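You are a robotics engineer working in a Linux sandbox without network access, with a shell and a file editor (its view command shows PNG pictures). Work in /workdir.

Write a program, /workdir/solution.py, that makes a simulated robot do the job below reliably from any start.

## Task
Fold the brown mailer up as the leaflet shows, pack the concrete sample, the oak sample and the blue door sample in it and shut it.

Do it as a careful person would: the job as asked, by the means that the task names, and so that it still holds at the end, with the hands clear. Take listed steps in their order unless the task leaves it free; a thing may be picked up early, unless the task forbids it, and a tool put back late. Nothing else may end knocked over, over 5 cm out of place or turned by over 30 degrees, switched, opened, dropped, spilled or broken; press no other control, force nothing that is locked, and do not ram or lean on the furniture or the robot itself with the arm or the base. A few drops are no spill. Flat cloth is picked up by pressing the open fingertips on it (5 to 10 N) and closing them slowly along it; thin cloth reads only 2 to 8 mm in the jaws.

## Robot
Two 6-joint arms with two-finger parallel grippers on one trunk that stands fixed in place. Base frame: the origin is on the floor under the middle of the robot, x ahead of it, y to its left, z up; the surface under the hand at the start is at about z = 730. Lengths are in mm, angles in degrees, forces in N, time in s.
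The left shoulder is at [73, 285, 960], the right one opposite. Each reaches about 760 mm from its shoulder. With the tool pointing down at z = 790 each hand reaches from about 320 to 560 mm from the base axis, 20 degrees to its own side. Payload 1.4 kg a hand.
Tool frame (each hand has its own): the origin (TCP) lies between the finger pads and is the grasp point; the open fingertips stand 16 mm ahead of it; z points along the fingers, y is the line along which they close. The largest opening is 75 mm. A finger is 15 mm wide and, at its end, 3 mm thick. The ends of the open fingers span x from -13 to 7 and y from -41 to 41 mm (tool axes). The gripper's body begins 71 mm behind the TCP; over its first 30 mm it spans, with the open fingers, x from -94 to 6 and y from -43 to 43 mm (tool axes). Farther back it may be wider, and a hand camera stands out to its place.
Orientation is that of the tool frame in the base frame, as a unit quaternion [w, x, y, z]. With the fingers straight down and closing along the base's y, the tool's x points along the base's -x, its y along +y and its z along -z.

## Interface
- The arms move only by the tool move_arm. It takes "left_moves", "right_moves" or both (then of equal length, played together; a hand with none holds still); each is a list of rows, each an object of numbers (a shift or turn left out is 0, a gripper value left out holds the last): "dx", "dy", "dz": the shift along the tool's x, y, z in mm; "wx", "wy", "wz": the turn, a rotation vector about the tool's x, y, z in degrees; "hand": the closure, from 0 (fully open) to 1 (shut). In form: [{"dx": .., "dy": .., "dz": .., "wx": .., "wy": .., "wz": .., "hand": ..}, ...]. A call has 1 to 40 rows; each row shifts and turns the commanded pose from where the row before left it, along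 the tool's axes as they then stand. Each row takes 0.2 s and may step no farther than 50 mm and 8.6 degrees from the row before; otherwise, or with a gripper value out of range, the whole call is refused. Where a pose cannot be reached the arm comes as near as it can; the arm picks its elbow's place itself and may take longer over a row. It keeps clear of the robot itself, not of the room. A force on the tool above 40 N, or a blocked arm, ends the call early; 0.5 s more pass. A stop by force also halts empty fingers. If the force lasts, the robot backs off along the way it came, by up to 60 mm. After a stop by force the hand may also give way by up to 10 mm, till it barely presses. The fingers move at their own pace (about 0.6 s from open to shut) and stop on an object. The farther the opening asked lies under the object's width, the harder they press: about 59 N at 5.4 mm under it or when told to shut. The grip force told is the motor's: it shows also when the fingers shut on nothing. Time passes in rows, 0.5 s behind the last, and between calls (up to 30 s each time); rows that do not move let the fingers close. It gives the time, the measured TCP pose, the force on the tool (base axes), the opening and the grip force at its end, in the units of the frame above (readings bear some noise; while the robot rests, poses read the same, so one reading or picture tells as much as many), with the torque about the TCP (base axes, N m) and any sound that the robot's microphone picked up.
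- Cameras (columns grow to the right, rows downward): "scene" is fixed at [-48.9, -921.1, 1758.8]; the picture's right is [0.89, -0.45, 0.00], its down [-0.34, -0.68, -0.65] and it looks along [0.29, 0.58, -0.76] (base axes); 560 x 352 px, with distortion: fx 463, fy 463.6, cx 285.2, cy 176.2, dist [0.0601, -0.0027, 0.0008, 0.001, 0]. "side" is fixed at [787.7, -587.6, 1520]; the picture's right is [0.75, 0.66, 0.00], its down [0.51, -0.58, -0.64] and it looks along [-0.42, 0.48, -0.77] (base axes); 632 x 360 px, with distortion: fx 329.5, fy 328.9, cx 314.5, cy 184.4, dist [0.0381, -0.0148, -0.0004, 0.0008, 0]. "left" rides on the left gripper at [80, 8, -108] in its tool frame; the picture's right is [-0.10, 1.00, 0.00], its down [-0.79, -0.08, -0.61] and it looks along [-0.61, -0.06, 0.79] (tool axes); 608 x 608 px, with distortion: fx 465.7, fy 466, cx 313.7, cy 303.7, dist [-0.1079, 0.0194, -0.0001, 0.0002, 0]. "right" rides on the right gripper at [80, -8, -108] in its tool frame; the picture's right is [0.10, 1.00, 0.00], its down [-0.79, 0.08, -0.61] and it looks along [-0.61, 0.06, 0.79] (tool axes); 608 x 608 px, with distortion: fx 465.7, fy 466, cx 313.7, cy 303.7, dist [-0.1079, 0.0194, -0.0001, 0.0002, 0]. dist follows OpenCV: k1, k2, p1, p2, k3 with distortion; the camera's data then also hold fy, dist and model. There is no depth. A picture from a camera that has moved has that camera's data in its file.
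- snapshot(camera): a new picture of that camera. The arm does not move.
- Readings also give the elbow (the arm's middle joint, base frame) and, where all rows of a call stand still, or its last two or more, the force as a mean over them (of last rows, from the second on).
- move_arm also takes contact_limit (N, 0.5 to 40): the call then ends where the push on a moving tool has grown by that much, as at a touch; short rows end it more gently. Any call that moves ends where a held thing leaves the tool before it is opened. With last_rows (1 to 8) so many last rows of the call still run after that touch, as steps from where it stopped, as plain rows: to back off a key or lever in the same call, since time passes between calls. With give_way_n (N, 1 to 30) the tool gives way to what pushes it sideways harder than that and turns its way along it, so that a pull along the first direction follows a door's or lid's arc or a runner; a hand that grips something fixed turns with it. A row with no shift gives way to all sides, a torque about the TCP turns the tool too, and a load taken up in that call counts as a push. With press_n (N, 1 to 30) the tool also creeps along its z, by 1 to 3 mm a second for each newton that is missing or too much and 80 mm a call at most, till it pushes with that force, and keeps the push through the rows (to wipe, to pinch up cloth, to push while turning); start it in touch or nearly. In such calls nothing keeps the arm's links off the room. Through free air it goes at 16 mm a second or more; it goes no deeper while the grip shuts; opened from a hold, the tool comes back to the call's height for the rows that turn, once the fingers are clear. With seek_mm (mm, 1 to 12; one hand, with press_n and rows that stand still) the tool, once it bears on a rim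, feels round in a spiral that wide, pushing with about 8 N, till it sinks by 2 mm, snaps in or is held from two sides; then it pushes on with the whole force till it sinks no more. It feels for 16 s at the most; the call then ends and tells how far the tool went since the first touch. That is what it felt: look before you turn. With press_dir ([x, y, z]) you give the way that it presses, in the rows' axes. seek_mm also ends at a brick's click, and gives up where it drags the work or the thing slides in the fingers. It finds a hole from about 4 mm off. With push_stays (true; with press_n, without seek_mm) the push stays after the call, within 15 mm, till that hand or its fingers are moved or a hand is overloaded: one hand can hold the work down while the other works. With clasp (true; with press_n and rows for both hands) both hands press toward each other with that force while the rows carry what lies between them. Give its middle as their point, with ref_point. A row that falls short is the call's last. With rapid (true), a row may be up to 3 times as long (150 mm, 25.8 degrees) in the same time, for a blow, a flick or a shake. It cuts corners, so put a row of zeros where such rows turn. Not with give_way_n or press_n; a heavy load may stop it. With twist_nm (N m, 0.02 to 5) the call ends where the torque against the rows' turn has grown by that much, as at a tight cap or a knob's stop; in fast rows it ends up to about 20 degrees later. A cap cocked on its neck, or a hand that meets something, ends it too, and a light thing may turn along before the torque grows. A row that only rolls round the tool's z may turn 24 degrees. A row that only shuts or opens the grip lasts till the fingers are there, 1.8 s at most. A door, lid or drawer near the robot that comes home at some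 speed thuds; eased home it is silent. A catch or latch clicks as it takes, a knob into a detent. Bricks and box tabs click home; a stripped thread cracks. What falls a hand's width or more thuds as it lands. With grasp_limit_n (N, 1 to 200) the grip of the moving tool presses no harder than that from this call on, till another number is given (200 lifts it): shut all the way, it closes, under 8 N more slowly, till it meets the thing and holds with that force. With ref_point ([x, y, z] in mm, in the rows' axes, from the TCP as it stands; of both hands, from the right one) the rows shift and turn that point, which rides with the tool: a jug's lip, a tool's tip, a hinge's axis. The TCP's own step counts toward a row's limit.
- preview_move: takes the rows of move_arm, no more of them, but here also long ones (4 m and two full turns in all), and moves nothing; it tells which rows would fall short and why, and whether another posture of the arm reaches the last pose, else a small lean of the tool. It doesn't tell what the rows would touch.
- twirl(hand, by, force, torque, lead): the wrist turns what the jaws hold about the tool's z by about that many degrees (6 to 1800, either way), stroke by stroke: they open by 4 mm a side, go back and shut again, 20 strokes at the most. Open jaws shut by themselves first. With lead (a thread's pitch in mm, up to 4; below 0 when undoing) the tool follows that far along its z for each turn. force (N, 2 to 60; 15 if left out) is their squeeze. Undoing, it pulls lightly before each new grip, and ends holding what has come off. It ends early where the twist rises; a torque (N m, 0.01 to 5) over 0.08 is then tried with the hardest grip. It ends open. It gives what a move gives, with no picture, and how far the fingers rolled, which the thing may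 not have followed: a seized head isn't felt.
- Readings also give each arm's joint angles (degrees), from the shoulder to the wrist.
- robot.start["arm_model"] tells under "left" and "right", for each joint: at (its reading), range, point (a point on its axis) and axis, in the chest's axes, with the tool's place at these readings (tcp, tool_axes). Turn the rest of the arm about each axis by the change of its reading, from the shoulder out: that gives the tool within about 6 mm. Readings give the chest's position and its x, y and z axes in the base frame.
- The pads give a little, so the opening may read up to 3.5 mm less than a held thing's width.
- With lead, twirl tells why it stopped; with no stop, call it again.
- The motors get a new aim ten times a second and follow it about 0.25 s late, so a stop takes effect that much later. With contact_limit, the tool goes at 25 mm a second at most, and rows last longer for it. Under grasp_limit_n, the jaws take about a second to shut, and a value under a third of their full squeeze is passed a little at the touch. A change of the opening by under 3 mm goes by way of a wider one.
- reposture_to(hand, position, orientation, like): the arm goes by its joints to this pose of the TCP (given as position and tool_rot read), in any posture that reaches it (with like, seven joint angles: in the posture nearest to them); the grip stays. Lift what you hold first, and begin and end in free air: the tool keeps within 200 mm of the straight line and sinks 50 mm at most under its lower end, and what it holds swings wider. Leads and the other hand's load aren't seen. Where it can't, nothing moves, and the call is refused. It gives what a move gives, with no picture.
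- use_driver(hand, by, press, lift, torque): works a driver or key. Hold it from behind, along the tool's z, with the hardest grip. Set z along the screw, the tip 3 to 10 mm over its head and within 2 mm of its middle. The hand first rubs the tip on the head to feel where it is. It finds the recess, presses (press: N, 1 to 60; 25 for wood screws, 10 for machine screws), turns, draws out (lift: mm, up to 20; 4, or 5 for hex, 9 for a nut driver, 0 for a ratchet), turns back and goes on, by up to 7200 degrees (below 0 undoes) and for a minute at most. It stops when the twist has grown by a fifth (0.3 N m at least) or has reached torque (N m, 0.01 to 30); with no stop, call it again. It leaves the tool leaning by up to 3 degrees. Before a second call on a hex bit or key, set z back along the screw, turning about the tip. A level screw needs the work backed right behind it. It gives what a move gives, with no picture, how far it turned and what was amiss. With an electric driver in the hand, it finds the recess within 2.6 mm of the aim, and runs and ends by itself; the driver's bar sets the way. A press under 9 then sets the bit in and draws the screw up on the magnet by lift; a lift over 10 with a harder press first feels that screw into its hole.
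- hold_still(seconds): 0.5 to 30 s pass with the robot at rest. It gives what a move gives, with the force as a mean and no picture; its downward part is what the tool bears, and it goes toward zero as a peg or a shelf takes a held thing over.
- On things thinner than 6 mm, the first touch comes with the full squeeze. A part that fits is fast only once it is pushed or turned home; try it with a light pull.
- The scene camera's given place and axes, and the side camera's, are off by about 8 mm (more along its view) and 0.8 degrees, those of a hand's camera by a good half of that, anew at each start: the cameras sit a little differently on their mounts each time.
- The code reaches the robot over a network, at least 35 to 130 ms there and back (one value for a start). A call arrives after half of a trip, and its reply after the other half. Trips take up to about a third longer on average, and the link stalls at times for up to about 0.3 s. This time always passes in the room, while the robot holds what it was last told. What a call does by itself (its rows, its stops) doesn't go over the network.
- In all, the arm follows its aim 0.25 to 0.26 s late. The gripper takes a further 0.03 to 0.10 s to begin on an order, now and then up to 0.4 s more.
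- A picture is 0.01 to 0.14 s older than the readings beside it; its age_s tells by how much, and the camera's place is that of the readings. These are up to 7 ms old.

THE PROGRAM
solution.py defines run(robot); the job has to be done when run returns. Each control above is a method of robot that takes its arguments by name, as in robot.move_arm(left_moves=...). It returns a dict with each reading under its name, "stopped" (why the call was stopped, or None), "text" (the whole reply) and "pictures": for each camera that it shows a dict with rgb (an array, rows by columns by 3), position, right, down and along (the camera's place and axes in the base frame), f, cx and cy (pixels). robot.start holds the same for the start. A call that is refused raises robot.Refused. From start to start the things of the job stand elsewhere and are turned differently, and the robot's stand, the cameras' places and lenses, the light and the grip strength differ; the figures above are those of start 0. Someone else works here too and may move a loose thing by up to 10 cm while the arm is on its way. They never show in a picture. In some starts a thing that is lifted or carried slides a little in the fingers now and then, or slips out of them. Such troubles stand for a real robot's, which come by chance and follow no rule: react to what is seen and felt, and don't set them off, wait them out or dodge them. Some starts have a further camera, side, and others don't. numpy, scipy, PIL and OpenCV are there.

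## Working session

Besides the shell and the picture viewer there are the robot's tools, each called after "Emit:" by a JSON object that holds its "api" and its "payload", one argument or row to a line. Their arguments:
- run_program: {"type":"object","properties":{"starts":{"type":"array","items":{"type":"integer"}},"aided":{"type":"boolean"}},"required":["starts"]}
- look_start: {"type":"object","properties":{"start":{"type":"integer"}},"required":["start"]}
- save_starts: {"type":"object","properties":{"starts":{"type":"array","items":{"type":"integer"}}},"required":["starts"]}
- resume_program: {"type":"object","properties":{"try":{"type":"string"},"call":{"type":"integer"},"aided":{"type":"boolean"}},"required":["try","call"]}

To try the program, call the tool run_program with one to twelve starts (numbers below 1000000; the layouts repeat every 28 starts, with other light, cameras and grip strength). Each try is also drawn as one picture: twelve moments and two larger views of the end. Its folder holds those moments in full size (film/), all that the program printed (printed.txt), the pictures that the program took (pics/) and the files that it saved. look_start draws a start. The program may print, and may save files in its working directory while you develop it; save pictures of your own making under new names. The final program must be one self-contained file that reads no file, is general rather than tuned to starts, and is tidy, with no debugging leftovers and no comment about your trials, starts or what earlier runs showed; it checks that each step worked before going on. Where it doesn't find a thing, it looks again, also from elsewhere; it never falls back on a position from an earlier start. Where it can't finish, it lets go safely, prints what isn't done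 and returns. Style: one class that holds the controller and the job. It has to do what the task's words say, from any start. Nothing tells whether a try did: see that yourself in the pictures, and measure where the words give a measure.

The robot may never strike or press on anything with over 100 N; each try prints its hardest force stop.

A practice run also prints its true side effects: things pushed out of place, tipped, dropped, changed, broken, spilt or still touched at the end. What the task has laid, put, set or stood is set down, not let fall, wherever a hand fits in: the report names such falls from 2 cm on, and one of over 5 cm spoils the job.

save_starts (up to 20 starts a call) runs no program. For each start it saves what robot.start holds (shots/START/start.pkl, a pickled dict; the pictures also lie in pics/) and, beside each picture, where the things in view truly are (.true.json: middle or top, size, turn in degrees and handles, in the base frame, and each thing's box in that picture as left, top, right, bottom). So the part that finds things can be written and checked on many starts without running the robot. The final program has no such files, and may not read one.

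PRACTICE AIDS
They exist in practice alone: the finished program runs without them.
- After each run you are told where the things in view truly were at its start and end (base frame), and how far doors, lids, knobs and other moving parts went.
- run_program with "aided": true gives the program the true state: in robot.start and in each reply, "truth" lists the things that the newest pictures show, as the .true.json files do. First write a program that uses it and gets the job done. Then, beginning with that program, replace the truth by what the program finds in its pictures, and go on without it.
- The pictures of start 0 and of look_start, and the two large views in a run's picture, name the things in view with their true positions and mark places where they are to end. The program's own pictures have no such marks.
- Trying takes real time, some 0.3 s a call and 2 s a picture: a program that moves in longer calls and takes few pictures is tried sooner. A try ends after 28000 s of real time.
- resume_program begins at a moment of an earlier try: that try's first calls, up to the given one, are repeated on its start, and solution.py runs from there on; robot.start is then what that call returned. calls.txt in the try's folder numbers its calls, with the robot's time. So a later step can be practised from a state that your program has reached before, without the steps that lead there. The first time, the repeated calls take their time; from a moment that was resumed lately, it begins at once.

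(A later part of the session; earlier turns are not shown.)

```bash
cd /workdir/dev && sed -n 270,450p job.py
```

```text
    def astride(self, side, z, force=0.0):
        return self.at([10, 99.5 * SIGN[side], z], (40, 0, 180), -force * EZ)

    def straddle(self, side):
        self.fly(side, backed(self.astride(side, 22), 105), 40.0)
        self.stroke(side, [self.astride(side, 22)], step=20)

    def brace(self, side):
        """Pinch a side wall that the fingers straddle, and press it down."""
        self.stroke(side, [self.astride(side, 21)] * 5, SHUT, grasp_limit_n=22)
        self.stroke(side, [self.astride(side, 20, 16)])

    def lock(self, side, clicks):
        """Squeeze a rolled wall, then draw it down with an easy grip, till its tabs are heard to click in.

        The back wall may be in their way, so a hand that holds it by its ear eases it back for the third attempt."""
        for height, ease_back in ((26, 0), (23, 0), (23, 1), (20, 0), (23, 0)):
            if ease_back and not self.locked:
                tip, tool, _ = self.tip_pose(OTHER[side])
                self.stroke(OTHER[side], [(tip + [4, 0, 2], rot(EY, 4) @ tool, 0.7 * self.push[OTHER[side]])])
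            self.stroke(side, [self.astride(side, height)], step=6)
            self.stroke(side, [self.astride(side, height)], SHUT, grasp_limit_n=200)
            self.stroke(side, [self.astride(side, height - 6, 3)] * 4, SHUT, grasp_limit_n=5)
            self.stroke(side, [self.astride(side, height - 6)] * 4, 11.0)
            if self.clicks > clicks:
                self.locked.add(side)
                break
        self.brace(side)

    def rolled(self, side):
        return self.folds[side + " outer"] > 78 and self.folds[side + " top"] + self.folds[side + " inner"] > 150

    def roll_side(self, side):
        """Raise a side wall, roll it over the ears and lock it, while the other hand holds the box."""
        if not self.rolled(side):
            self.loosen_side(side, 9.0)
        self.bring_to("sides")
        y, holder, clicks = SIGN[side], OTHER[side], self.clicks
        if holder in self.locked:
            self.straddle(holder)
            self.brace(holder)
        else:
            self.grip_ear(holder)
        if self.folds["lid"] > -3:
            self.tip_lid_back(side)
        self.look({"back": 87, "lid": -5, holder + " back ear": 88}, [side])
        if self.rolled(side):
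            self.straddle(side)
        else:
            self.slip_under(side, (0, 249 * y), (0, y), (20, -48 * y, 180))
            self.steer(side, [self.fork(side, *row) for row in ROLL_SWEEP])
        self.lock(side, clicks)
        self.let_go(holder)
        self.let_go(side)

    def loosen_side(self, side, height):
        self.achieve(f"lift the {side} side's edge", lambda: self.edge_height(side) > height, lambda: self.peel_side(side),
                     {side + " inner": 12}, 4)

    def fold_tray(self):
        self.bring_to("flat")
        self.take_sights((-60, 0, 60))
        self.note_backdrop()
        self.mark("flat")  # dev
        self.achieve("lift the tuck flap's edge", lambda: self.folds["tuck"] > 11.5, self.peel_tuck, {"tuck": 15}, 5)
        self.achieve("raise the front wall", lambda: self.folds["front"] > 60, self.raise_front,
                     {"front": 85, "left front ear": -12, "right front ear": -12})
        self.mark("front")  # dev
        self.achieve("raise the back wall", lambda: self.folds["back"] > 60, self.raise_back, {"back": 78, "lid": 11})
        self.mark("walls")  # dev
        for station, side, wall, holding in EARS:
            ear = f"{side} {wall} ear"
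            self.achieve(f"fold the {ear} in", lambda: self.folds[ear] > 60,
                         lambda: self.fold_ear(station, side, wall, holding),
                         {ear: 88, wall: 72, **({"left front ear": 72} if ear == "left back ear" else {})})
        self.mark("ears")  # dev
        for side in HANDS:
            with suppress(Setback):
                self.loosen_side(side, 13.5)
        self.mark("peeled")  # dev
        for side in ("right", "left"):
            self.achieve(f"roll the {side} side wall", lambda: side in self.locked and self.rolled(side),
                         lambda: self.roll_side(side), {**TRAY, **SIDE_WALL[side]})
            self.mark(side)  # dev

    # ---- the samples
    def over_floor(self, points):
        turn, shift = box_frame(self.box)
        return (np.abs((points[..., :2] - shift[:2]) @ turn[:2, :2]) < (58, 95)).all(-1)

    def find_samples(self):
        """Find the samples that are not packed yet, and chart where the mat is free."""
        reach = np.linalg.norm(MAP - self.arms["left"]["point"][0][:2], axis=2)
        allowed = (reach < 730) & (MAP[..., 0] > 150) & (MAP[..., 1] < 470) & ~(self.over_floor(MAP) & bool(self.locked))
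        cams, names = [self.view("right")], [name for name in SAMPLE_COLOURS if name not in self.packed]
        for count, view in enumerate(BENCH_VIEWS, 1):
            self.watch_from("left", view)
            cams.append(self.view("left"))
            if count < 4:
                continue
            found = {name: search_sample(cams, SAMPLE_COLOURS[name], (self.box, self.folds), allowed) for name in names}
            self.keep_samples(cams, found)  # dev
            if all(places and places[0][1] > 0.6 for places in found.values()):
                break
        self.samples = {name: places[0][0] for name, places in found.items() if places and places[0][1] > 0.45}
        for name in found.keys() - self.samples.keys():
            if name not in self.lost_over_box:
                raise Setback(f"the {name} sample is not in sight")
            print(f"The {name} sample slipped out over the box and is not on the table, so it lies in the box.")
            self.packed.append(name)
        self.lost_over_box &= set(self.packed)
        self.free = np.max([chart(cam, cam["mat"]) for cam in cams], 0) > 0.5
        for place in self.samples.values():
            self.free |= footprint(place, (12, 12))

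    def survey(self):
        """Find the samples, and make sure that only they and the blank lie where it is to be folded."""
        for _ in range(3):
            self.find_samples()
            outlines = np.split(cells(placed(OUTLINES, self.box, self.folds)), OUTLINE_ENDS)
            known = grow(paint(MAP.shape[:2], [*outlines, *(cells(sample_corners(p)[:4]) for p in self.samples.values())]), 4)
            self.log("survey", (WORKPLACE & ~self.free & (known == 0)).sum())  # dev
            if (WORKPLACE & ~self.free & (known == 0)).sum() < 30:
                return
            self.look()
        raise Setback("other things stand where both hands could fold the mailer")

    def clutter(self, name, place, grown):
        """How many of the map's cells round a place for a sample are taken by other things."""
        taken = ~self.free & ~footprint(self.samples[name], (20, 20))
        for other in self.samples.keys() - {name}:
            taken |= footprint(self.samples[other], (0, 0))
        return int(taken[footprint(place, grown)].sum())

    def hard_to_grasp(self, name):
        return self.failed_grasps[name] > 1 or self.clutter(name, self.samples[name], (-20, 12)) > 2

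    def grasp_ease(self, pose, packing=False):
        """The least ease on the way to a grasp. For packing, the hand must also stay clear of the open box."""
        way = pose, raised(pose, 50), backed(pose, 55), backed(pose, 90)
        room = [gaps(hand_balls(*knot[:2]), OPEN_BOX).min() for knot in way if packing or self.locked]
        return min(*room, *(self.ease("left", knot) for knot in way))

    def best_style(self, place, tilts=(0, -9, 9)):
        """The way to grasp a sample that leaves the arm the most ease, and that ease."""
        best = (-np.inf, None)
        for tilt, lean, end in product(tilts, (PACKING_LEAN, 14, 0, 42), (0, 180)):
            best = max(best, (self.grasp_ease(grasp_pose(place, (end, lean, tilt))), (end, lean, tilt)))
            if best[0] > 8:
                break
        return best

    def packing_style(self, place):
        styles = (0, PACKING_LEAN, 0), (180, PACKING_LEAN, 0)
        return max((self.grasp_ease(grasp_pose(place, style), packing=True), style) for style in styles)

    def free_spot(self, name, style):
        """A free place beside the work from which a sample can go into the box.

        For one that lies in the blank's way, a place to grasp it anew at will do, or any place beside the work."""
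        def first_fit(spots, margins, style, packable=True):
            return next((spot for spot in spots if self.clutter(name, spot, margins) < 3
                         and self.grasp_ease(grasp_pose(spot, style)) > 3
                         and (not packable or self.packing_style(spot)[0] > 6)), None)

        base, urgent = self.arms["left"]["point"][0], room_to_work(self.samples[name]) < -6 and not self.locked
        spots = [np.array([x, y, np.degrees(np.arctan2(y - base[1], x - base[0])) - style[0]])
                 for x in range(264, 660, 12) for y in range(-100, 240, 10)]
        beside = [spot for spot in spots if room_to_work(spot) > 4]
        beside.sort(key=lambda spot: room_to_work(spot) + 0.2 * spot[0] + 60 * (spot[0] not in PARKING_X))
        spot = first_fit(beside, (12, 26), style)
        if spot is None and (urgent or self.locked):
            spot = first_fit(beside, (4, 18), style)
        if spot is None and urgent and first_fit(beside, (6, 20), (style[0], PACKING_LEAN, 0)) is not None:
            spot = first_fit(sorted(spots, key=lambda spot: np.linalg.norm(spot[:2] - HANDY)), (12, 26), style)
        return first_fit(beside, (4, 18), style, False) if spot is None and urgent else spot

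    def close_look(self, name, pose):
        """Measure a sample from just behind the pose that grasps it."""
        self.fly("left", backed(pose, 90), 69.0)
```

```bash
cd /workdir/dev && cat ctl.py
```

```text
class Setback(Exception):
    """A move or a step did not go as planned."""


class MailerJob:
    """Poses are the fingertips' place and the tool's axes, with the force to push with. Boxes are x, y, heading."""

    def __init__(self, robot):
        self.robot = robot
        self.now = dict(robot.start)
        chest = np.array(robot.start["chest position"])
        self.arms = {h: make_arm(robot.start["arm_model"][h], chest) for h in HANDS}
        self.command = {h: self.read_pose(h) for h in HANDS}
        self.aim = {h: self.joints(h) for h in HANDS}
        self.strain = {h: np.zeros(6) for h in HANDS}
        self.push = {h: NO_PUSH for h in HANDS}
        self.opening = {h: OPEN for h in HANDS}
        self.clicks = 0
        self.sights, self.blank_poses = [], []
        self.box = np.zeros(3)
        self.folds = self.former = {name: 0.0 for name in PANELS if name != "floor"}
        self.backdrop = {h: 0 for h in HANDS}
        self.samples, self.packed, self.lost_over_box = {}, [], set()
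        self.failed_grasps = dict.fromkeys(SAMPLE_COLOURS, 0)
        self.locked, self.lid_gap = set(), np.inf
        self.free = np.zeros(MAP.shape[:2])

    # ---- readings
    def joints(self, hand):
        return np.array(self.now[hand + "_joint angles"])[JOINTS]

    def read_pose(self, hand):
        return np.array(self.now[hand + "_position"], float), from_quat(self.now[hand + "_tool_rot"])

    def tip_at(self, hand, q):
        tcp, tool = true_forward(self.arms[hand], q)[:2]
        return tcp + tool @ TIP, tool, NO_PUSH

    def tip_pose(self, hand):
        return self.tip_at(hand, self.aim[hand] - self.strain[hand])

    def height_over(self, hand, pose):
        return self.tip_at(hand, self.joints(hand))[0][2] - pose[0][2]

    def picture(self, camera):
        reply = self.robot.snapshot(camera=camera)
        self.now.update(reply)
        return read_colours(make_camera(reply["pictures"][camera]))

    def true_camera(self, hand, q, cam, error):
        read, read_axes = forward(self.arms[hand], q)[:2]
        true, true_axes = true_forward(self.arms[hand], q, error)[:2]
        return dict(cam, at=true + true_axes @ (read_axes.T @ (cam["at"] - read) + error[9:12]),
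                    axes=true_axes @ from_rotvec(error[6:9]) @ read_axes.T @ cam["axes"])

    def view(self, hand):
        cam = self.picture(hand)
        return self.true_camera(hand, self.joints(hand), cam, self.arms[hand]["error"])

    # ---- motion
    def play(self, paths, openings=None, carrying=False, **options):
        """Send one row for each joint posture in the paths, rounded as the robot rounds them."""
        count, first = max(len(path) for path in paths.values()), 0
        while first < count:
            rows = {hand: [] for hand in paths}
            for i in range(first, min(first + 40, count)):
                for hand, path in paths.items():
                    self.aim[hand] = path[min(i, len(path) - 1)]
                    tcp, tool = forward(self.arms[hand], self.aim[hand])[:2]
                    last, last_tool = self.command[hand]
                    shift, turn = np.round(last_tool.T @ (tcp - last), 1), np.round(to_rotvec(last_tool.T @ tool), 2)
                    rows[hand].append(dict(zip(("dx", "dy", "dz", "wx", "wy", "wz"), map(float, (*shift, *turn)))))
                    self.command[hand] = last + last_tool @ shift, last_tool @ from_rotvec(turn)
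                    if openings is not None:
                        self.opening[hand] = float(np.take(openings, i, mode="clip"))
                        rows[hand][-1]["hand"] = 1 - self.opening[hand] / OPEN
            try:
                self.now.update(self.robot.move_arm(**{h + "_moves": r for h, r in rows.items()}, **options))
                stop = self.now["stopped"] or "a pose was out of reach" * ("out of reach" in self.now["text"])
            except self.robot.Refused as refusal:
                stop = str(refusal)
            self.clicks += self.now["text"].count("click")
            row = re.search(r"row (\d+)", stop)
            if "left the tool" in stop and row and not carrying:
                first += max(int(row.group(1)), 1)
                for hand, path in paths.items():
                    self.synchronise(hand, path[min(first, len(path)) - 1])
            elif stop:
                self.log("STOP", stop, *re.findall(r".*out of reach.*", self.now["text"]))  # dev
                for hand in paths:
                    self.strain[hand], self.push[hand] = np.zeros(6), NO_PUSH
                    self.synchronise(hand, self.joints(hand))
                raise Setback(stop)
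            else:
                first += 40

    def synchronise(self, hand, q):
        """Make the commanded pose known exactly, by a move to a posture or to a pose a little higher."""
        arm = self.arms[hand]
        here, tool = forward(arm, q)[:2]
        self.aim[hand], self.command[hand] = q, (here, tool)
        turn = np.roll(Rotation.from_matrix(tool).as_quat(), 1).tolist()
        for tcp in (here, here + [0, 0, 8], here + [12, 0, 12], here - 25 * tool[:, 2]):
            like = inverse(arm, tcp, tool, q, forward)[0]
            try:
                self.now.update(self.robot.reposture_to(hand=hand, position=tcp.tolist(), orientation=turn,
                                                        like=np.insert(like, 2, 0).tolist()))
            except self.robot.Refused:
                continue
            self.aim[hand], self.command[hand] = like, (tcp, tool)
            return

    def wait(self, seconds):
        self.now.update(self.robot.hold_still(seconds=seconds))

    def solve(self, hand, pose, seed=None):
        arm = self.arms[hand]
        return inverse(arm, pose[0] - pose[1] @ TIP, pose[1], arm["at"] if seed is None else seed)

    def ease(self, hand, pose):
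        """How far a pose stays from the joints' limits and from the robot itself, in degrees or mm."""
        arm = self.arms[hand]
        q, miss = self.solve(hand, pose)
        return min(np.abs(arm["range"] - q[:, None]).min(), q[2] - 25, own_gaps(*arm_balls(arm, q)).min()) - miss

    def joint_path(self, hand, start, goal, step=40.0, turn=7.5):
        poses = [forward(self.arms[hand], q)[:2] for q in np.linspace(start, goal, 9)]
        need = max(max(np.linalg.norm(a[0] - b[0]) / step, np.linalg.norm(to_rotvec(a[1].T @ b[1])) / turn)
                   for a, b in zip(poses, poses[1:]))
        return list(np.linspace(start, goal, int(8 * need) + 2)[1:])

    def tip_path(self, hand, way, step=30.0):
        """Joint postures that carry the fingertips straight through poses. The soft joints are strained to push."""
        arm, q = self.arms[hand], self.aim[hand]
        rest, path = q - self.strain[hand], []
        for (tip, tool, push), (next_tip, next_tool, next_push) in zip([(*self.tip_pose(hand)[:2], self.push[hand]), *way], way):
            spin = to_rotvec(tool.T @ next_tool)
            count = int(max(np.linalg.norm(next_tip - tip) / step, np.linalg.norm(spin) / 7,
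                            np.linalg.norm(next_push - push) / 4) * 0.999) + 1
            for u in np.arange(1, count + 1) / count:
                place = tip + (next_tip - tip) * u
                rest, miss = self.solve(hand, (place, tool @ from_rotvec(spin * u)), rest)
                if miss > 3: self.log("MISS", hand, np.round(place), round(miss, 1), np.round(rest))  # dev
                points, axes = true_forward(arm, rest)[2:]
                torque = cross(axes, place - points) @ (push + (next_push - push) * u) / 1000
                self.strain[hand] = torque * (SOFTNESS + arm["error"][18:24])
                path += self.joint_path(hand, q, rest + self.strain[hand], 48.0, 8.3)
                q = path[-1]
        self.aim[hand], self.push[hand] = q, way[-1][2]
        return path

    def stroke(self, hand, way, opening=None, step=12.0, **options):
        self.play({hand: self.tip_path(hand, way, step)}, opening, **options)

    def glide(self, hand, knots, step=9.0):
        """Pass through poses while the jaws go to the openings given with them, by steps of more than 3 mm."""
        path, openings = [], [self.opening[hand]]
        for pose, opening in knots:
            part = self.tip_path(hand, [pose], step)
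            stages = np.clip(int(abs(opening - openings[-1]) / 3.3), 1, len(part))
            share = np.ceil(np.arange(1, len(part) + 1) * stages / len(part)) / stages
            openings += list(np.clip(openings[-1] + (opening - openings[-1]) * share, SHUT, OPEN))
            path += part
        self.play({hand: path}, openings[1:])

    def lacking(self, hand, axes=(1, 1, 1)):
        """The further push that would bring the fingertips to where they are meant to be, along these axes."""
        arm, q = self.arms[hand], self.joints(hand)
        give = arm["error"][18:24]
        tcp, tool, points, joint_axes = true_forward(arm, q - (self.aim[hand] - q) * give / SOFTNESS)
        tip = tcp + tool @ TIP
        levers = cross(joint_axes, tip - points)
        compliance = levers.T @ (levers * np.radians(SOFTNESS + give)[:, None]) / 1000
        return np.linalg.solve(compliance, (self.tip_pose(hand)[0] - tip) * axes)

    def steer(self, hand, knots, step=6.0, most=9.0):
        """Glide from pose to pose, and push harder or softer so that the fingertips keep to them."""
        extra = NO_PUSH
        for (tip, tool, push), opening in knots:
            self.glide(hand, [((tip, tool, push + extra), opening)], step)
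            extra = limited(extra + 0.8 * self.lacking(hand), most)

    def route(self, hand, goal):
        """Joint postures that lead to a posture, clear of the card, the robot and what stands round the work."""
        arm, start, other = self.arms[hand], self.aim[hand], OTHER[hand]
        card = np.vstack([placed(COVER, self.box, folds) for folds in (self.folds, self.former)])
        things = np.vstack([balls(card[card[:, 2] > TABLE + 6], 0),
                            np.vstack(arm_balls(self.arms[other], self.aim[other] - self.strain[other])) + [0, 0, 0, 45]])
        low = np.maximum(arm["range"][:, 0] + [5, 5, 18, 5, 10, 5], np.minimum(start, goal) - [20, 35, 35, 35, 35, 35])
        high = np.minimum(arm["range"][:, 1] - [5, 5, 10, 5, 10, 5], np.maximum(start, goal) + [20, 35, 35, 35, 35, 35])

        def room(q):
            fingers, fore, upper = arm_balls(arm, q)
            x, y, z, radius = np.vstack([fingers, fore]).T
            return np.r_[gaps(np.c_[x, y, z, radius], things), own_gaps(fingers, fore, upper), z - radius - TABLE - 18,
                         0.3 * (np.maximum(z - 960, np.minimum(250 - y, 640 - x)) - radius) + 14]

        def judge(vias):
            knots, crowding, length = [start, *vias, goal], 0.0, 0.0
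            for a, b in zip(knots, knots[1:]):
                span = np.abs((b - a) * [1.5, 1.5, 1.3, 1, 0.7, 0.4]).max()
                length += np.linalg.norm(b - a)
                for q in np.linspace(b, a, int(span / 5) + 1, endpoint=False):
                    crowding += np.maximum(wanted - room(q), 0).max() ** 2
            return crowding + 0.1 * length, crowding, vias

        def higher(q, by):
            tcp, tool = true_forward(arm, q)[:2]
            return np.clip(inverse(arm, tcp + by * EZ, tool, q, steps=8)[0], low, high)

        wanted = np.minimum(np.minimum(room(start), room(goal)) - 2, 20)
        cost, crowding, vias = judge([])
        if crowding > 15:
            cost, crowding, vias = min((judge([higher(start, a), higher(goal, b)])
                                        for a, b in ((60, 60), (160, 60), (60, 160), (200, 200))), key=lambda v: v[0])
        chance = np.random.default_rng(0)
        for _ in range(250):
            if crowding <= 15:
                break
            shake = chance.normal(0, chance.choice([3, 8, 20]), (2, 6)) * (chance.random((2, 1)) < 0.7)
            trial = judge(list(np.clip(vias + shake, low, high)))
            if trial[0] < cost:
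                cost, crowding, vias = trial
        if crowding > 15: self.log("CROWDED", hand, round(crowding))  # dev
        knots = [start, *vias, goal]
        return [q for a, b in zip(knots, knots[1:]) for q in self.joint_path(hand, a, b)]

    def fly(self, hand, pose, opening):
        goal, miss = self.solve(hand, pose)
        if miss > 3: self.log("MISS fly", hand, np.round(pose[0]), round(miss, 1), np.round(goal))  # dev
        if miss > 15:
            raise Setback("a place is out of reach")
        self.play({hand: self.route(hand, goal)}, opening)

    def watch_from(self, hand, q):
        """Go to a posture, and open the jaws at the end so that the camera sees between them."""
        if np.abs(self.aim[hand] - q).max() > 0.5:
            path = self.route(hand, q) + [q]
            self.play({hand: path}, [self.opening[hand]] * (len(path) - 4) + [OPEN])

    def park(self, hands=HANDS):
        for hand in sorted(hands, key=lambda hand: -self.tip_pose(hand)[0][2]):
            if np.abs(self.aim[hand] - LOOKOUTS[hand]).max() > 0.5:
                with suppress(Setback):
                    self.watch_from(hand, LOOKOUTS[hand])
                self.watch_from(hand, LOOKOUTS[hand])
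                self.synchronise(hand, LOOKOUTS[hand])

    def lift_off(self, hands, by=70.0):
        self.play({h: self.tip_path(h, [backed(self.tip_pose(h), back) for back in (0, 8, by)]) for h in hands})

    def let_go(self, hand, opening=30.0):
        self.stroke(hand, [self.tip_pose(hand)])
        self.stroke(hand, [self.tip_pose(hand)], opening, grasp_limit_n=200)
        self.lift_off([hand], 95)

    # ---- calibration
    def sight(self, hand):
        """Note where a hand's camera stands to the flat blank, and fit the arms' errors anew."""
        cam = self.picture(hand)
        q = self.joints(hand)
        seen, information, agree = place_camera(self.true_camera(hand, q, cam, self.arms[hand]["error"]),
                                                self.blank_poses[-1], (5.0, 40.0))
        self.log("sight", hand, agree)  # dev
        if agree < 60:
            return
        turn, shift = box_frame(self.blank_poses[-1])
        both = np.kron(np.eye(2), turn)
        points, axes = forward(self.arms[hand], q)[2:]
        jitter = 0.06 * np.vstack([axes.T, np.radians(cross(axes, cam["at"] - points)).T])
        noise = 0.8 * np.linalg.inv(information + 1e-4 * np.eye(6)) + jitter @ jitter.T
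        self.sights.append(dict(hand=hand, q=q, cam=dict(at=cam["at"], axes=cam["axes"]), pose=len(self.blank_poses) - 1,
                                at=turn.T @ (seen["at"] - shift), axes=turn.T @ seen["axes"],
                                whiten=np.linalg.inv(np.linalg.cholesky(both.T @ noise @ both))))
        self.calibrate()

    def sight_miss(self, sight, x):
        cam = self.true_camera(sight["hand"], sight["q"], sight["cam"], x[:24])
        turn, shift = box_frame(x[24:])
        return sight["whiten"] @ np.r_[to_rotvec(turn.T @ cam["axes"] @ sight["axes"].T),
                                       turn.T @ (cam["at"] - shift) - sight["at"]]

    def calibrate(self):
        """Fit both arms' errors and the blank's poses to all sights so far."""
        x = np.r_[self.arms["left"]["error"], self.arms["right"]["error"], np.ravel(self.blank_poses)]
        mean = np.r_[ERROR_MEAN, ERROR_MEAN, np.ravel(self.blank_poses)]
        weight = 1 / np.r_[ERROR_SPREAD, ERROR_SPREAD, np.tile([50, 50, 20], len(self.blank_poses))] ** 2
        for trusted in (np.inf, 6.0, 6.0):
            terms = [(np.arange(24) + 24 * i, lambda e, arm=self.arms[h]: (true_forward(arm, arm["at"], e)[0] - arm["tcp"]) / 4)
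                     for i, h in enumerate(HANDS)]
            terms += [(np.r_[np.arange(24) + 24 * HANDS.index(s["hand"]), 48 + 3 * s["pose"] + np.arange(3)],
                       lambda y, s=s: self.sight_miss(s, y)) for s in self.sights]
            normal, pull, misses = np.diag(weight), weight * (x - mean), []
            for used, miss in terms:
                error, jac = jacobian(miss, x[used])
                misses.append(np.linalg.norm(error) + 1e-9)
                trust = min(1.0, trusted / misses[-1]) ** 2
                normal[np.ix_(used, used)] += trust * jac.T @ jac
                pull[used] += trust * jac.T @ error
            x = x - np.linalg.solve(normal, pull)
        self.arms["left"]["error"], self.arms["right"]["error"] = x[:24], x[24:48]
        self.blank_poses = list(x[48:].reshape(-1, 3))
        self.box = self.blank_poses[-1]
        self.misses = misses  # dev

    def sight_posture(self, hand, roll, chance):
        """A posture like those of the work, from which the camera sees much of the blank's rim."""
        turn, shift = box_frame(self.box)
        for _ in range(400):
            tip = chance.uniform((280, -330, 785), (520, 60, 885))
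            out = tip - self.arms[hand]["point"][0]
            tool = (rot(EZ, np.degrees(np.arctan2(out[1], out[0]))) @ rot(EY, chance.uniform(-45, 10))
                    @ rot(EX, chance.uniform(-30, 30)) @ leaning(0, 0, 180 + roll))
            x, y, z = ((RIM @ turn.T + shift - tip) @ tool + TIP - CAMERA).T
            shown = (-x > 0.12 * z) & (-x < 1.2 * z) & (np.abs(y) < 0.5 * np.hypot(x, z))
            if shown.sum() > 130 and self.ease(hand, (tip, tool)) > 8:
                return self.solve(hand, (tip, tool))[0]
        return LOOKOUTS[hand]

    def take_sights(self, rolls):
        """Sight the blank from many postures. If it has moved meanwhile, do so again."""
        chance = np.random.default_rng(len(self.sights))
        for _ in range(3):
            kept = len(self.sights), len(self.blank_poses), [self.arms[h]["error"] for h in HANDS]
            self.blank_poses.append(self.box)
            for hand in HANDS:
                self.sight(hand)
            for hand in HANDS:
                for roll in rolls:
                    self.watch_from(hand, self.sight_posture(hand, roll, chance))
                    self.sight(hand)
                self.park([hand])
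            self.blank_poses.append(self.box)
            for hand in HANDS:
                self.sight(hand)
            counts = [sum(s["hand"] == h for s in self.sights[kept[0]:]) for h in HANDS]
            self.log("sights", counts, np.array(self.misses), *self.blank_poses)  # dev
            if np.linalg.norm(self.blank_poses[-1] - self.blank_poses[-2]) < 6 and min(counts) >= len(rolls):
                return
            del self.sights[kept[0]:], self.blank_poses[kept[1]:]
            self.arms["left"]["error"], self.arms["right"]["error"] = kept[2]
            self.find_blank()
        raise Setback("the hands' cameras could not be placed on the blank")

    # ---- looking
    def find_blank(self):
        bias = -9.0 * (np.linalg.norm(MAP - (400, -150), axis=2) > 400)
        for view in (LOOKOUTS["left"], *BENCH_VIEWS[::-1]):
            self.watch_from("left", view)
            cams = [self.view("left"), self.view("right"), self.picture("scene")]
            self.park()
            self.box, shows = max((search_blank([cam], np.arange(-180, 180, 5), bias) for cam in cams), key=lambda f: f[1])
            self.log("blank", self.box, round(shows, 2))  # dev
            if shows > 0.8:
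                return
        raise Setback("the flat mailer is not in sight")

    def note_backdrop(self):
        """Note what else looks like card from the lookouts."""
        for hand in HANDS:
            cam = self.view(hand)
            beside = 1 - grow(box_mask(cam, placed(OUTLINES, self.box, self.folds)), 14)
            self.backdrop[hand] = grow((cam["card"] > 0.4) * beside, 5)

    def look(self, hoped=None, hands=HANDS):
        """Go to the lookouts and fit the box to the pictures. Creases that were just worked start from hoped angles.

        If it fits badly, take new pictures and let it stand elsewhere, then also let all its creases go."""
        hoped = {**{wall: self.folds[wall] for wall in ("front", "back") if self.folds[wall] > 50}, **(hoped or {})}
        self.former, self.folds = self.folds, {**self.folds, **hoped}
        self.park(hands)
        fits = []
        for loose, doubt in ((hoped, 1.0), (hoped, 1.3), (self.folds, 2.0)):
            cams = [self.view(hand) for hand in hands]
            cams = [dict(cam, card=cam["card"] * (1 - self.backdrop[hand])) for hand, cam in zip(hands, cams)]
            self.keep(cams, hoped, hands)  # dev
            fit = rough_box(cams, self.box, self.folds, {name: self.former[name] for name in loose}, roam=bool(fits))
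            fit = fine_box(cams, *fit, loose)
            fits.append((doubt * max(misfit(cam, *fit) for cam in cams), *fit))
            if fits[-1][0] < 0.045:
                break
        error, self.box, self.folds = min(fits, key=lambda fit: fit[0])
        self.former = self.folds
        self.compare(np.array([100 * fit[0] for fit in fits]), hoped)  # dev
        if error > 0.4:
            raise Setback("the mailer is not in sight")
```

```bash
cd /workdir/dev && cat core.py model.py plan.py
```

```text
import re
from contextlib import suppress
from itertools import product

import cv2
import numpy as np
from scipy.ndimage import map_coordinates
from scipy.spatial.distance import cdist
from scipy.spatial.transform import Rotation

HANDS = ("left", "right")
JOINTS = [0, 1, 3, 4, 5, 6]
TABLE = 730.0
CARD = 3.0
TIP = np.array([0.0, 0.0, 16.0])
CAMERA = np.array([80.0, 0.0, -108.0])
EX, EY, EZ = np.eye(3)


def unit(v):
    v = np.asarray(v, float)
    return v / np.linalg.norm(v)


def limited(v, most):
    return v * min(1, most / (np.linalg.norm(v) + 1e-9))


def rot(axis, degrees):
    x, y, z = axis
    k = np.array([[0, -z, y], [z, 0, -x], [-y, x, 0]])
    a = np.radians(degrees)
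    return np.eye(3) + np.sin(a) * k + (1 - np.cos(a)) * (k @ k)


def from_rotvec(v):
    angle = np.linalg.norm(v)
    return rot(np.asarray(v) / angle, angle) if angle > 1e-12 else np.eye(3)


def to_rotvec(m):
    v = np.array([m[2, 1] - m[1, 2], m[0, 2] - m[2, 0], m[1, 0] - m[0, 1]]) / 2
    s, c = np.linalg.norm(v), (np.trace(m) - 1) / 2
    if c < -0.9:
        return np.degrees(Rotation.from_matrix(m).as_rotvec())
    return np.degrees(v * (np.arctan2(s, c) / s if s > 1e-12 else 1.0))


def from_quat(q):
    return Rotation.from_quat([q[1], q[2], q[3], q[0]]).as_matrix()


def nearest_rotation(m):
    u, _, v = np.linalg.svd(m)
    return u @ v


def tool_axes(z, x):
    """The tool orientation whose fingers point along z, with the camera's side toward x."""
    z = unit(z)
    x = unit(np.asarray(x, float) - z * np.dot(x, z))
    return np.column_stack([x, np.cross(z, x), z])


def leaning(toward_x, toward_y, camera):
    """Fingers down, their ends leaning by these angles, with the camera's side at this bearing."""
    z = unit([np.tan(np.radians(toward_x)), np.tan(np.radians(toward_y)), -1])
    side = rot(EZ, camera) @ EX
    return tool_axes(z, side - (z - EZ) * (z @ side) / (1 - z[2]))


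def wrap(degrees):
    return (degrees + 180) % 360 - 180


def cross(a, b):
    return np.stack([a[..., 1] * b[..., 2] - a[..., 2] * b[..., 1],
                     a[..., 2] * b[..., 0] - a[..., 0] * b[..., 2],
                     a[..., 0] * b[..., 1] - a[..., 1] * b[..., 0]], -1)


# Errors of an arm: joint zeros (6), camera turn and shift (3, 3), base turn and shift (3, 3),
# joint give per N m of weight (6).
ERROR_MEAN = np.r_[np.zeros(18), 0, 0.035, 0.015, 0.3, 0.45, 0.1]
ERROR_SPREAD = np.r_[0.6, 0.8, 0.7, 2.0, 2.0, 3.0, [0.4] * 3, [3.5] * 3, 0.5, 1.0, 0.1, [15.0] * 3,
                     0.001, 0.015, 0.02, 0.15, 0.25, 0.1]
PLAY = np.array([0, 0, 0, 0.11, 0.1, 0.05])
SOFTNESS = 1 / np.array([5.0, 5.3, 6.0, 0.32, 0.23, 0.19])
LINK_KG = np.array([1.3, 0.9, 0.45, 0.4, 0.65])


def make_arm(model, chest):
    """The arm's model. Its elbow is kept from stretching fully."""
    axes, ranges = np.array(model["axis"])[JOINTS], np.array(model["range"], float)[JOINTS]
    ranges[2, 0] += 14
    return dict(at=np.array(model["at"])[JOINTS], range=ranges,
                point=np.array(model["point"])[JOINTS] + chest,
                axis=axes / np.linalg.norm(axes, axis=1)[:, None],
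                tcp=np.array(model["tcp"]) + chest,
                tool=nearest_rotation(np.array(model["tool_axes"]).T), error=ERROR_MEAN.copy())


def forward(arm, q):
    """TCP, tool axes, joint points and joint axes as the motors would read them."""
    turn, shift = np.eye(3), np.zeros(3)
    points, axes = np.empty((6, 3)), np.empty((6, 3))
    for k in range(6):
        points[k], axes[k] = turn @ arm["point"][k] + shift, turn @ arm["axis"][k]
        turn = turn @ rot(arm["axis"][k], q[k] - arm["at"][k])
        shift = points[k] - turn @ arm["point"][k]
    return turn @ arm["tcp"] + shift, turn @ arm["tool"], points, axes


def weight_torque(tcp, tool, points, axes):
    centres = np.vstack([(points[1:4] + points[2:5]) / 2, points[5], tcp + tool @ [-40, 0, -95]])
    torque = np.zeros(6)
    for k, (kg, centre) in enumerate(zip(LINK_KG, centres)):
        arm, axis = centre - points[:k + 2], axes[:k + 2]
        torque[:k + 2] -= 9.81e-3 * kg * (axis[:, 0] * arm[:, 1] - axis[:, 1] * arm[:, 0])
    return torque


def true_forward(arm, q, error=None):
    """As forward, but where the arm really is."""
    e = arm["error"] if error is None else error
    torque = weight_torque(*forward(arm, q))
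    tcp, tool, points, axes = forward(arm, q + e[:6] + e[18:24] * torque + PLAY * np.tanh(torque / 0.03))
    turn = from_rotvec(e[12:15])
    shift = arm["point"][0] + e[15:18] - turn @ arm["point"][0]
    return turn @ tcp + shift, turn @ tool, points @ turn.T + shift, axes @ turn.T


# Balls that cover a hand: their middles in the tool's axes, from the shut fingertips, and their radii.
HAND_BALLS = np.array([[1, 0, -6, 6], [-7, 0, -22, 14], [-17, 0, -45, 23], [-55, 0, -70, 25],
                       [-18, 22, -93, 28], [-18, -22, -93, 28], [-70, 22, -93, 28], [-70, -22, -93, 28],
                       [-44, 0, -135, 33], [-44, 0, -182, 38], [15, 0, -132, 14], [45, 0, -132, 14],
                       [86, 0, -131, 26], *([x, y, -90, 12] for x in (-86, -2) for y in (-42, 42))], float)


def balls(points, radius):
    return np.c_[points, np.broadcast_to(radius, len(points))]


def hand_balls(tip, tool):
    return balls(HAND_BALLS[:, :3] @ tool.T + tip, HAND_BALLS[:, 3])


def arm_balls(arm, q):
    """Balls (x, y, z, radius) that cover the hand, the forearm and the upper arm."""
    tcp, tool, points, _ = true_forward(arm, q)
    steps = np.linspace(0, 1, 5)[:, None]
    fore = np.vstack([points[2] + (points[3] - points[2]) * steps, points[4]])
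    upper = np.vstack([points[0], points[1] + (points[2] - points[1]) * steps[:4]])
    return hand_balls(tcp + tool @ TIP, tool), balls(fore, 42), balls(upper, 42)


def gaps(these, others):
    """How far each ball stays from the nearest of the others."""
    return (cdist(these[:, :3], others[:, :3]) - others[:, 3]).min(1) - these[:, 3]


def own_gaps(fingers, fore, upper):
    """How far a hand stays from its upper arm, and the hand and forearm from the plate that the arms stand on."""
    x, _, z, radius = np.vstack([fingers, fore]).T
    return np.r_[gaps(fingers, upper), np.hypot(np.maximum(x - 163, 0), np.maximum(np.abs(z - 835) - 32, 0)) - radius]


def inverse(arm, tcp, tool, seed, model=true_forward, steps=40):
    """Joint readings that bring the tool to a pose, and what is left over in mm."""
    q = np.array(seed, float)
    low, high = arm["range"][:, 0] + 1.5, arm["range"][:, 1] - 1.5
    for _ in range(steps):
        at, axes_now, points, axes = model(arm, q)
        miss = np.r_[tcp - at, 120 * np.radians(to_rotvec(tool @ axes_now.T))]
        if np.linalg.norm(miss) < 0.05:
            break
        jac, free = np.vstack([cross(axes, at - points).T, 120 * axes.T]), np.ones(6, bool)
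        while True:
            step = np.degrees(np.linalg.solve((jac * free).T @ (jac * free) + 30 * np.eye(6), (jac * free).T @ miss))
            stuck = free & (((q <= low) & (step < 0)) | ((q >= high) & (step > 0)))
            if not stuck.any():
                break
            free &= ~stuck
        if np.abs(step).max() < 0.002:
            break
        q = np.clip(q + step * min(1, 25 / np.abs(step).max()), low, high)
    return q, np.linalg.norm(miss)


def make_camera(picture):
    return dict(rgb=picture.get("rgb"), at=np.array(picture["position"], float),
                axes=nearest_rotation(np.column_stack([picture["right"], picture["down"], picture["along"]])),
                f=np.array([picture["f"], picture.get("fy", picture["f"])]),
                c=np.array([picture["cx"], picture["cy"]]),
                dist=np.array(picture.get("dist", np.zeros(5)), float))


def project(cam, points):
    local = (np.asarray(points, float) - cam["at"]) @ cam["axes"]
    depth = np.maximum(local[..., 2], 0.25 * np.hypot(local[..., 0], local[..., 1]) + 1e-3)
    x, y = local[..., 0] / depth, local[..., 1] / depth
    k1, k2, p1, p2, k3 = cam["dist"]
    r2 = np.minimum(x * x + y * y, 1.8)
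    gain = 1 + r2 * (k1 + r2 * (k2 + r2 * k3))
    return np.stack([x * gain + 2 * p1 * x * y + p2 * (r2 + 2 * x * x),
                     y * gain + p1 * (r2 + 2 * y * y) + 2 * p2 * x * y], -1) * cam["f"] + cam["c"]


def rays(cam, pixels):
    k = np.array([[cam["f"][0], 0, cam["c"][0]], [0, cam["f"][1], cam["c"][1]], [0, 0, 1]])
    flat = cv2.undistortPoints(np.asarray(pixels, float).reshape(-1, 1, 2), k, cam["dist"]).reshape(-1, 2)
    return np.c_[flat, np.ones(len(flat))] @ cam["axes"].T


def on_level(cam, pixels, z):
    ray = rays(cam, pixels)
    return cam["at"] + ray * ((z - cam["at"][2]) / ray[:, 2])[:, None]


def moved(cam, x, about=None):
    turn = from_rotvec(x[:3])
    about = cam["at"] if about is None else about
    return dict(cam, axes=turn @ cam["axes"], at=about + turn @ (cam["at"] - about) + x[3:6])


# The blank, in its own frame: x from the floor's middle toward the lid, y to the left, z up from the table.
# Each panel: parent, a point on its crease, the crease's axis, and its outline while flat.
HINGE_Z = CARD / 2


def blank_panels():
    def both(half):
        return half + [(x, -y) for x, y in reversed(half)]

    panels = {
        "floor": (None, (0, 0), None, both([(-61.5, 103.4), (61.5, 103.4)])),
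        "front": ("floor", (-61.5, 0), EY, both([(-123.3, 1), (-126.5, 7.8), (-134.2, 11), (-134.2, 100),
                                                 (-61.5, 100)])),
        "back": ("floor", (61.5, 0), -EY, both([(61.5, 100), (134.3, 100)])),
        "lid": ("back", (134.3, 0), -EY, both([(134.3, 92.5), (254, 92.5)])),
        "tuck": ("lid", (254, 0), -EY, both([(254, 87.2), (296, 87.2), (308, 84), (316.5, 75.5), (319.7, 64)])),
    }
    ear = [(64.5, 100), (64.5, 152.4), (68.2, 156.4), (116.8, 156.4), (129.8, 131.9), (131.8, 100)]
    for side, s in (("left", 1), ("right", -1)):
        for name, parent, y, outline in (
                ("front ear", "front", 100, [(-x, y) for x, y in reversed(ear)]),
                ("back ear", "back", 100, ear),
                ("outer", "floor", 103.4, [(-62.6, 103.4), (-62.6, 176.2), (62.6, 176.2), (62.6, 103.4)]),
                ("top", side + " outer", 176.3, [(-58.6, 176.3), (-58.4, 183.3), (58.4, 183.3), (58.6, 176.3)]),
                ("inner", side + " top", 183.3, [(-58.4, 183.3), (-55.7, 252.9), (55.7, 252.9), (58.4, 183.3)]),
                ("wing", "lid", 92.5, [(136.5, 92.5), (137, 100.4), (148.8, 122.9), (165, 139.9), (186.5, 155.4),
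                                       (224.3, 155.4), (246, 92.5)])):
            panels[side + " " + name] = (parent, (0, s * y), s * EX, [(x, s * y) for x, y in outline][::s])
    return {name: dict(parent=parent, point=np.array([*point, HINGE_Z]), axis=axis, outline=np.array(outline, float))
            for name, (parent, point, axis, outline) in panels.items()}


PANELS = blank_panels()


def panel_frames(angles):
    """Turn and shift of each panel, in the blank's frame, for these crease angles."""
    frames = {}
    for name, panel in PANELS.items():
        if panel["parent"] is None:
            frames[name] = np.eye(3), np.zeros(3)
        else:
            turn, shift = frames[panel["parent"]]
            fold = turn @ rot(panel["axis"], angles.get(name, 0.0))
            frames[name] = fold, turn @ panel["point"] + shift - fold @ panel["point"]
    return frames


def box_frame(pose):
    return rot(EZ, pose[2]), np.array([pose[0], pose[1], TABLE])


def placed(points, pose, folds):
    """Points given for each panel of the flat blank, in the base frame."""
    turn, shift = box_frame(pose)
    return np.concatenate([points[name] @ r.T + t for name, (r, t) in panel_frames(folds).items()]) @ turn.T + shift


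def depth_in(outline, point):
    return cv2.pointPolygonTest(outline.astype(np.float32), (float(point[0]), float(point[1])), True)


def on_blank(point, margin=0.0):
    return any(depth_in(panel["outline"], point) > -margin for panel in PANELS.values())


def sides(outline):
    return zip(outline, np.roll(outline, -1, 0))


def rim_points(outline, step):
    return np.array([[*(a + (b - a) * u), HINGE_Z] for a, b in sides(outline)
                     for u in np.linspace(0, 1, int(np.linalg.norm(b - a) / step) + 1, endpoint=False)])


def cover_points(outline, step=11.0):
    low, high = outline.min(0) + step, outline.max(0)
    within = [(x, y, HINGE_Z) for x in np.arange(low[0], high[0], step) for y in np.arange(low[1], high[1], step)
              if depth_in(outline, (x, y)) > step / 2]
    return np.array([*rim_points(outline, step), *within])


def edge_points(outline, step=4.0):
    """Points along a panel's edges, each with one a little farther on and one on the panel's inner face."""
    points = []
    for a, b in sides(outline):
        length = np.linalg.norm(b - a)
        along = np.array([*(b - a) / length, 0])
        for u in np.linspace(2.5, length - 2.5, int(length / step) if length >= 9 else 0):
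            point = np.array([*a, HINGE_Z]) + u * along
            on_tab = abs(point[1]) > 250 and 18 < abs(point[0]) < 47
            if not on_tab:
                points.append([point, point + along, point + HINGE_Z * EZ])
    return np.array(points)


def flat_rim():
    """Points on the flat blank's outline, with their outward normals."""
    edges = np.concatenate(list(EDGES.values()))
    normals = cross(EZ, edges[:, 1] - edges[:, 0])
    free = [not on_blank(point, 1.5) for point in edges[:, 0] + 5 * normals]
    return edges[free, 2], normals[free]


COVER = {name: cover_points(panel["outline"]) for name, panel in PANELS.items()}
OUTLINES = {name: rim_points(panel["outline"], 40) for name, panel in PANELS.items()}
OUTLINE_ENDS = np.cumsum([len(points) for points in OUTLINES.values()])[:-1]
EDGES = {name: edge_points(panel["outline"]) for name, panel in PANELS.items()}
RIM, RIM_NORMALS = flat_rim()
SAMPLE = np.array([[x, y, z] for z in (16, 0) for x, y in ((37.5, 24), (-37.5, 24), (-37.5, -24), (37.5, -24))])
SAMPLE_COLOURS = {"concrete": "grey", "oak": "card", "blue": "blue"}


def sample_corners(pose, grown=(0, 0)):
    turn, shift = box_frame(pose)
    return (SAMPLE + np.sign(SAMPLE) * [*grown, 0]) @ turn.T + shift




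# ---- the plan. A lean is the fingers' tilt toward the box's x and y, and the bearing of the camera's side.
NO_PUSH = np.zeros(3)
SHUT, OPEN = 0.0, 75.0
OTHER = {"left": "right", "right": "left"}
SIGN = {"left": 1, "right": -1}
# The joint postures from which the hands' cameras watch the box, and those from which the left one scans the bench.
LOOKOUTS = {"left": np.array([37.0, -8, 90, 77, 84, -16]), "right": np.array([-6.0, -17, 97, 84, 72, -57])}
BENCH_VIEWS = np.array([[40.0, -10, 110, 80, 90, 45], [20, -20, 115, 75, 110, 85], [5, -20, 80, 80, 65, 100],
                        [0, -20, 115, 75, 90, -100], [-15, -20, 90, 75, 85, -100], [30, 5, 75, 70, 85, 0]])
# Where the box stands for each part of the work, and the circles that it sweeps meanwhile.
STATIONS = {"flat": (392, -90, -97), "back": (410, -65, -70), "right back ear": (440, -100, -29),
            "left back ear": (440, -100, 27), "sides": (430, -130, 0), "packing": (385, -40, 0)}
SWEPT = (((440, -100), 275), ((385, -145), 286))
WORKPLACE = (np.linalg.norm(MAP - SWEPT[0][0], axis=2) < SWEPT[0][1] - 25) & (MAP > (330, -150)).all(2)
BLANK_MIDDLE = np.array([55.0, 0.0, 0.0])
PRESS_SPOTS = np.array([[x, y, CARD + 2] for x in range(-120, 311, 20) for y in range(-240, 241, 20)
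                        if all(on_blank((x + dx, y + dy), 3) for dx in (-12, 12) for dy in (-12, 12))], float)
TIP_CORNERS = np.array([[x, s * y, z] for x, y, z in ((6.5, 2.5, 0), (-3, 2.5, 0), (-12, 3.5, -5)) for s in (1, -1)])
# Card springs back, so each crease is bent far past square and held there for some seconds.
DWELL = 5.0
# The ears in turn: the station, the ear's side and wall, and the lean of the hand that holds the blank.
EARS = (("right back ear", "right", "back", (18, -15, 240)), ("right back ear", "left", "front", (5, 10, 120)),
        ("left back ear", "right", "front", (5, -10, 210)), ("left back ear", "left", "back", (5, 10, 120)))
# An ear's sweep: its angle, the angle that its wall gives way to, and the hand's lean for each ear.
EAR_SWEEP = ((0, 78), (25, 82), (55, 84), (75, 83), (95, 81), (125, 76), (143, 74), (156, 72.5))
EAR_LEANS = {
    "right back ear": [(-24, 40, 165), (0, 42, 150), (16, 40, 135), (24, 34, 120), (32, 32, 120), (40, 32, 120),
                       (45, 30, 120), (47, 29, 120)],
    "left back ear": [(-24, -48, 165), (0, -50, 180), (24, -56, 180), (44, -55, 180), (48, -42, 165), (42, -34, 140),
                      (40, -36, 124), (37, -34, 115)],
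    "right front ear": [(24, 24, 105), (20, 20, 105), (14, 16, 105), (10, 16, 105), (8, 16, 105), (4, 16, 105),
                        (2, 16, 105), (0, 16, 105)],
}
EAR_LEANS["left front ear"] = [(x, -y, 360 - camera) for x, y, camera in EAR_LEANS["right front ear"]]
# A side's roll: the angles of its outer wall, top and inner wall, how far up the inner wall the leading fingertip
# lies, its push and its x, the hand's lean along and across the box, and the y of the trailing fingertip.
ROLL_SWEEP = ((3, 8, 14, 56, 0, 0, 20, 48, 0), (25, 9, 18, 56, 0, 4, 30, 48, 0), (50, 9, 20, 48, 1, 8, 38, 48, 0),
              (72, 8, 18, 34, 2, 10, 42, 46, 0), (88, 8, 18, 26, 2, 12, 42, 44, 104),
              (90, 25, 22, 26, 4, 12, 42, 42, 110), (90, 52, 24, 30, 4, 12, 42, 38, 105),
              (90, 78, 26, 36, 4, 12, 40, 30, 101), (90, 88, 36, 42, 3, 12, 40, 20, 102),
              (90, 90, 55, 48, 1, 12, 40, 8, 104), (90, 90, 70, 52, 0, 12, 40, 0, 108))
# The angles of the finished tray's creases, and where its card stands while it is packed.
TRAY = {"front": 86, "back": 87, "lid": -5}
SIDE_WALL = {side: {f"{side} {part}": angle for part, angle in (("outer", 90), ("top", 83), ("inner", 97),
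                                                                ("front ear", 90), ("back ear", 90))} for side in HANDS}
OPEN_BOX = balls(placed(COVER, STATIONS["packing"], {**TRAY, **SIDE_WALL["left"], **SIDE_WALL["right"]}), 0)
# A wing's sweep: its angle, how far out the fingertips touch it, and the hand's lean along and across the box.
WING_SWEEP = ((0, 47, 6, -42), (25, 48, 6, -40), (50, 49, 6, -34), (75, 48, 10, -28), (100, 46, 16, -26),
              (125, 46, 26, -26), (150, 46, 40, -26), (174, 46, 48, -30))
# The lid's sweep: the angles of the lid and the tuck flap, how far down the flap the leading fingertip lies, the
# hand's lean, how far the trailing finger stays off the lid, and the push along the box and down.
LID_SWEEP = ((20, 68, 42, 24, 18, 1, 1), (33, 90, 40, 22, 12, 1.5, 2), (44, 109, 38, 22, 6, 2.5, 3),
             (53, 114, 36, 22, 1, 2, 3), (64, 113, 32, 16, -1, 0, 3.5), (73, 107, 25, 10, -2, -2, 4.5),
             (79, 99, 18, 7, -2, -3.5, 5.5))
# The lean of the fingers along a sample as it goes into the box, and where across the box each in turn is set down.
PACKING_LEAN = 28
SLOTS = (-37, 35, -2.7)
# Samples that are set aside at these distances leave room for each other.
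PARKING_X = (360, 456, 552)
# Here the left hand can grasp a sample however it is turned.
HANDY = (410, 140)


def raised(pose, by):
    return pose[0] + by * EZ, pose[1], NO_PUSH


def backed(pose, by):
    return pose[0] - by * pose[1][:, 2], pose[1], NO_PUSH


def panel_point(panel, point, folds):
    turn, shift = panel_frames(folds)[panel]
    return turn @ point + shift


def face_point(panel, xy, folds, lean, gap=0.0):
    """Where the shut fingertips stand when they touch a panel's outer face at a place."""
    turn, shift = panel_frames(folds)[panel]
    normal = turn[:, 2]
    return turn @ [*xy, 0] + shift - normal * ((TIP_CORNERS @ leaning(*lean).T @ normal).max() + gap)


def grasp_pose(place, style, z=TABLE):
    """The pose of the fingertips round a sample, for a style: the end they come from, their lean and their tilt."""
    end, lean, tilt = style
    turn = rot(EZ, place[2] + end)
    return np.array([*place[:2], z + 6]) + turn @ [3, 0, 0], turn @ rot(EX, tilt) @ leaning(lean, 0, 180), NO_PUSH


def room_to_work(place):
    """How far a sample stays from where the blank will pass."""
    corners = sample_corners(place)[:4, :2]
    return min(np.linalg.norm(corners - centre, axis=1).min() - radius for centre, radius in SWEPT)


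def footprint(place, grown):
    return paint(MAP.shape[:2], [cells(sample_corners(place, grown)[:4])]) > 0
```

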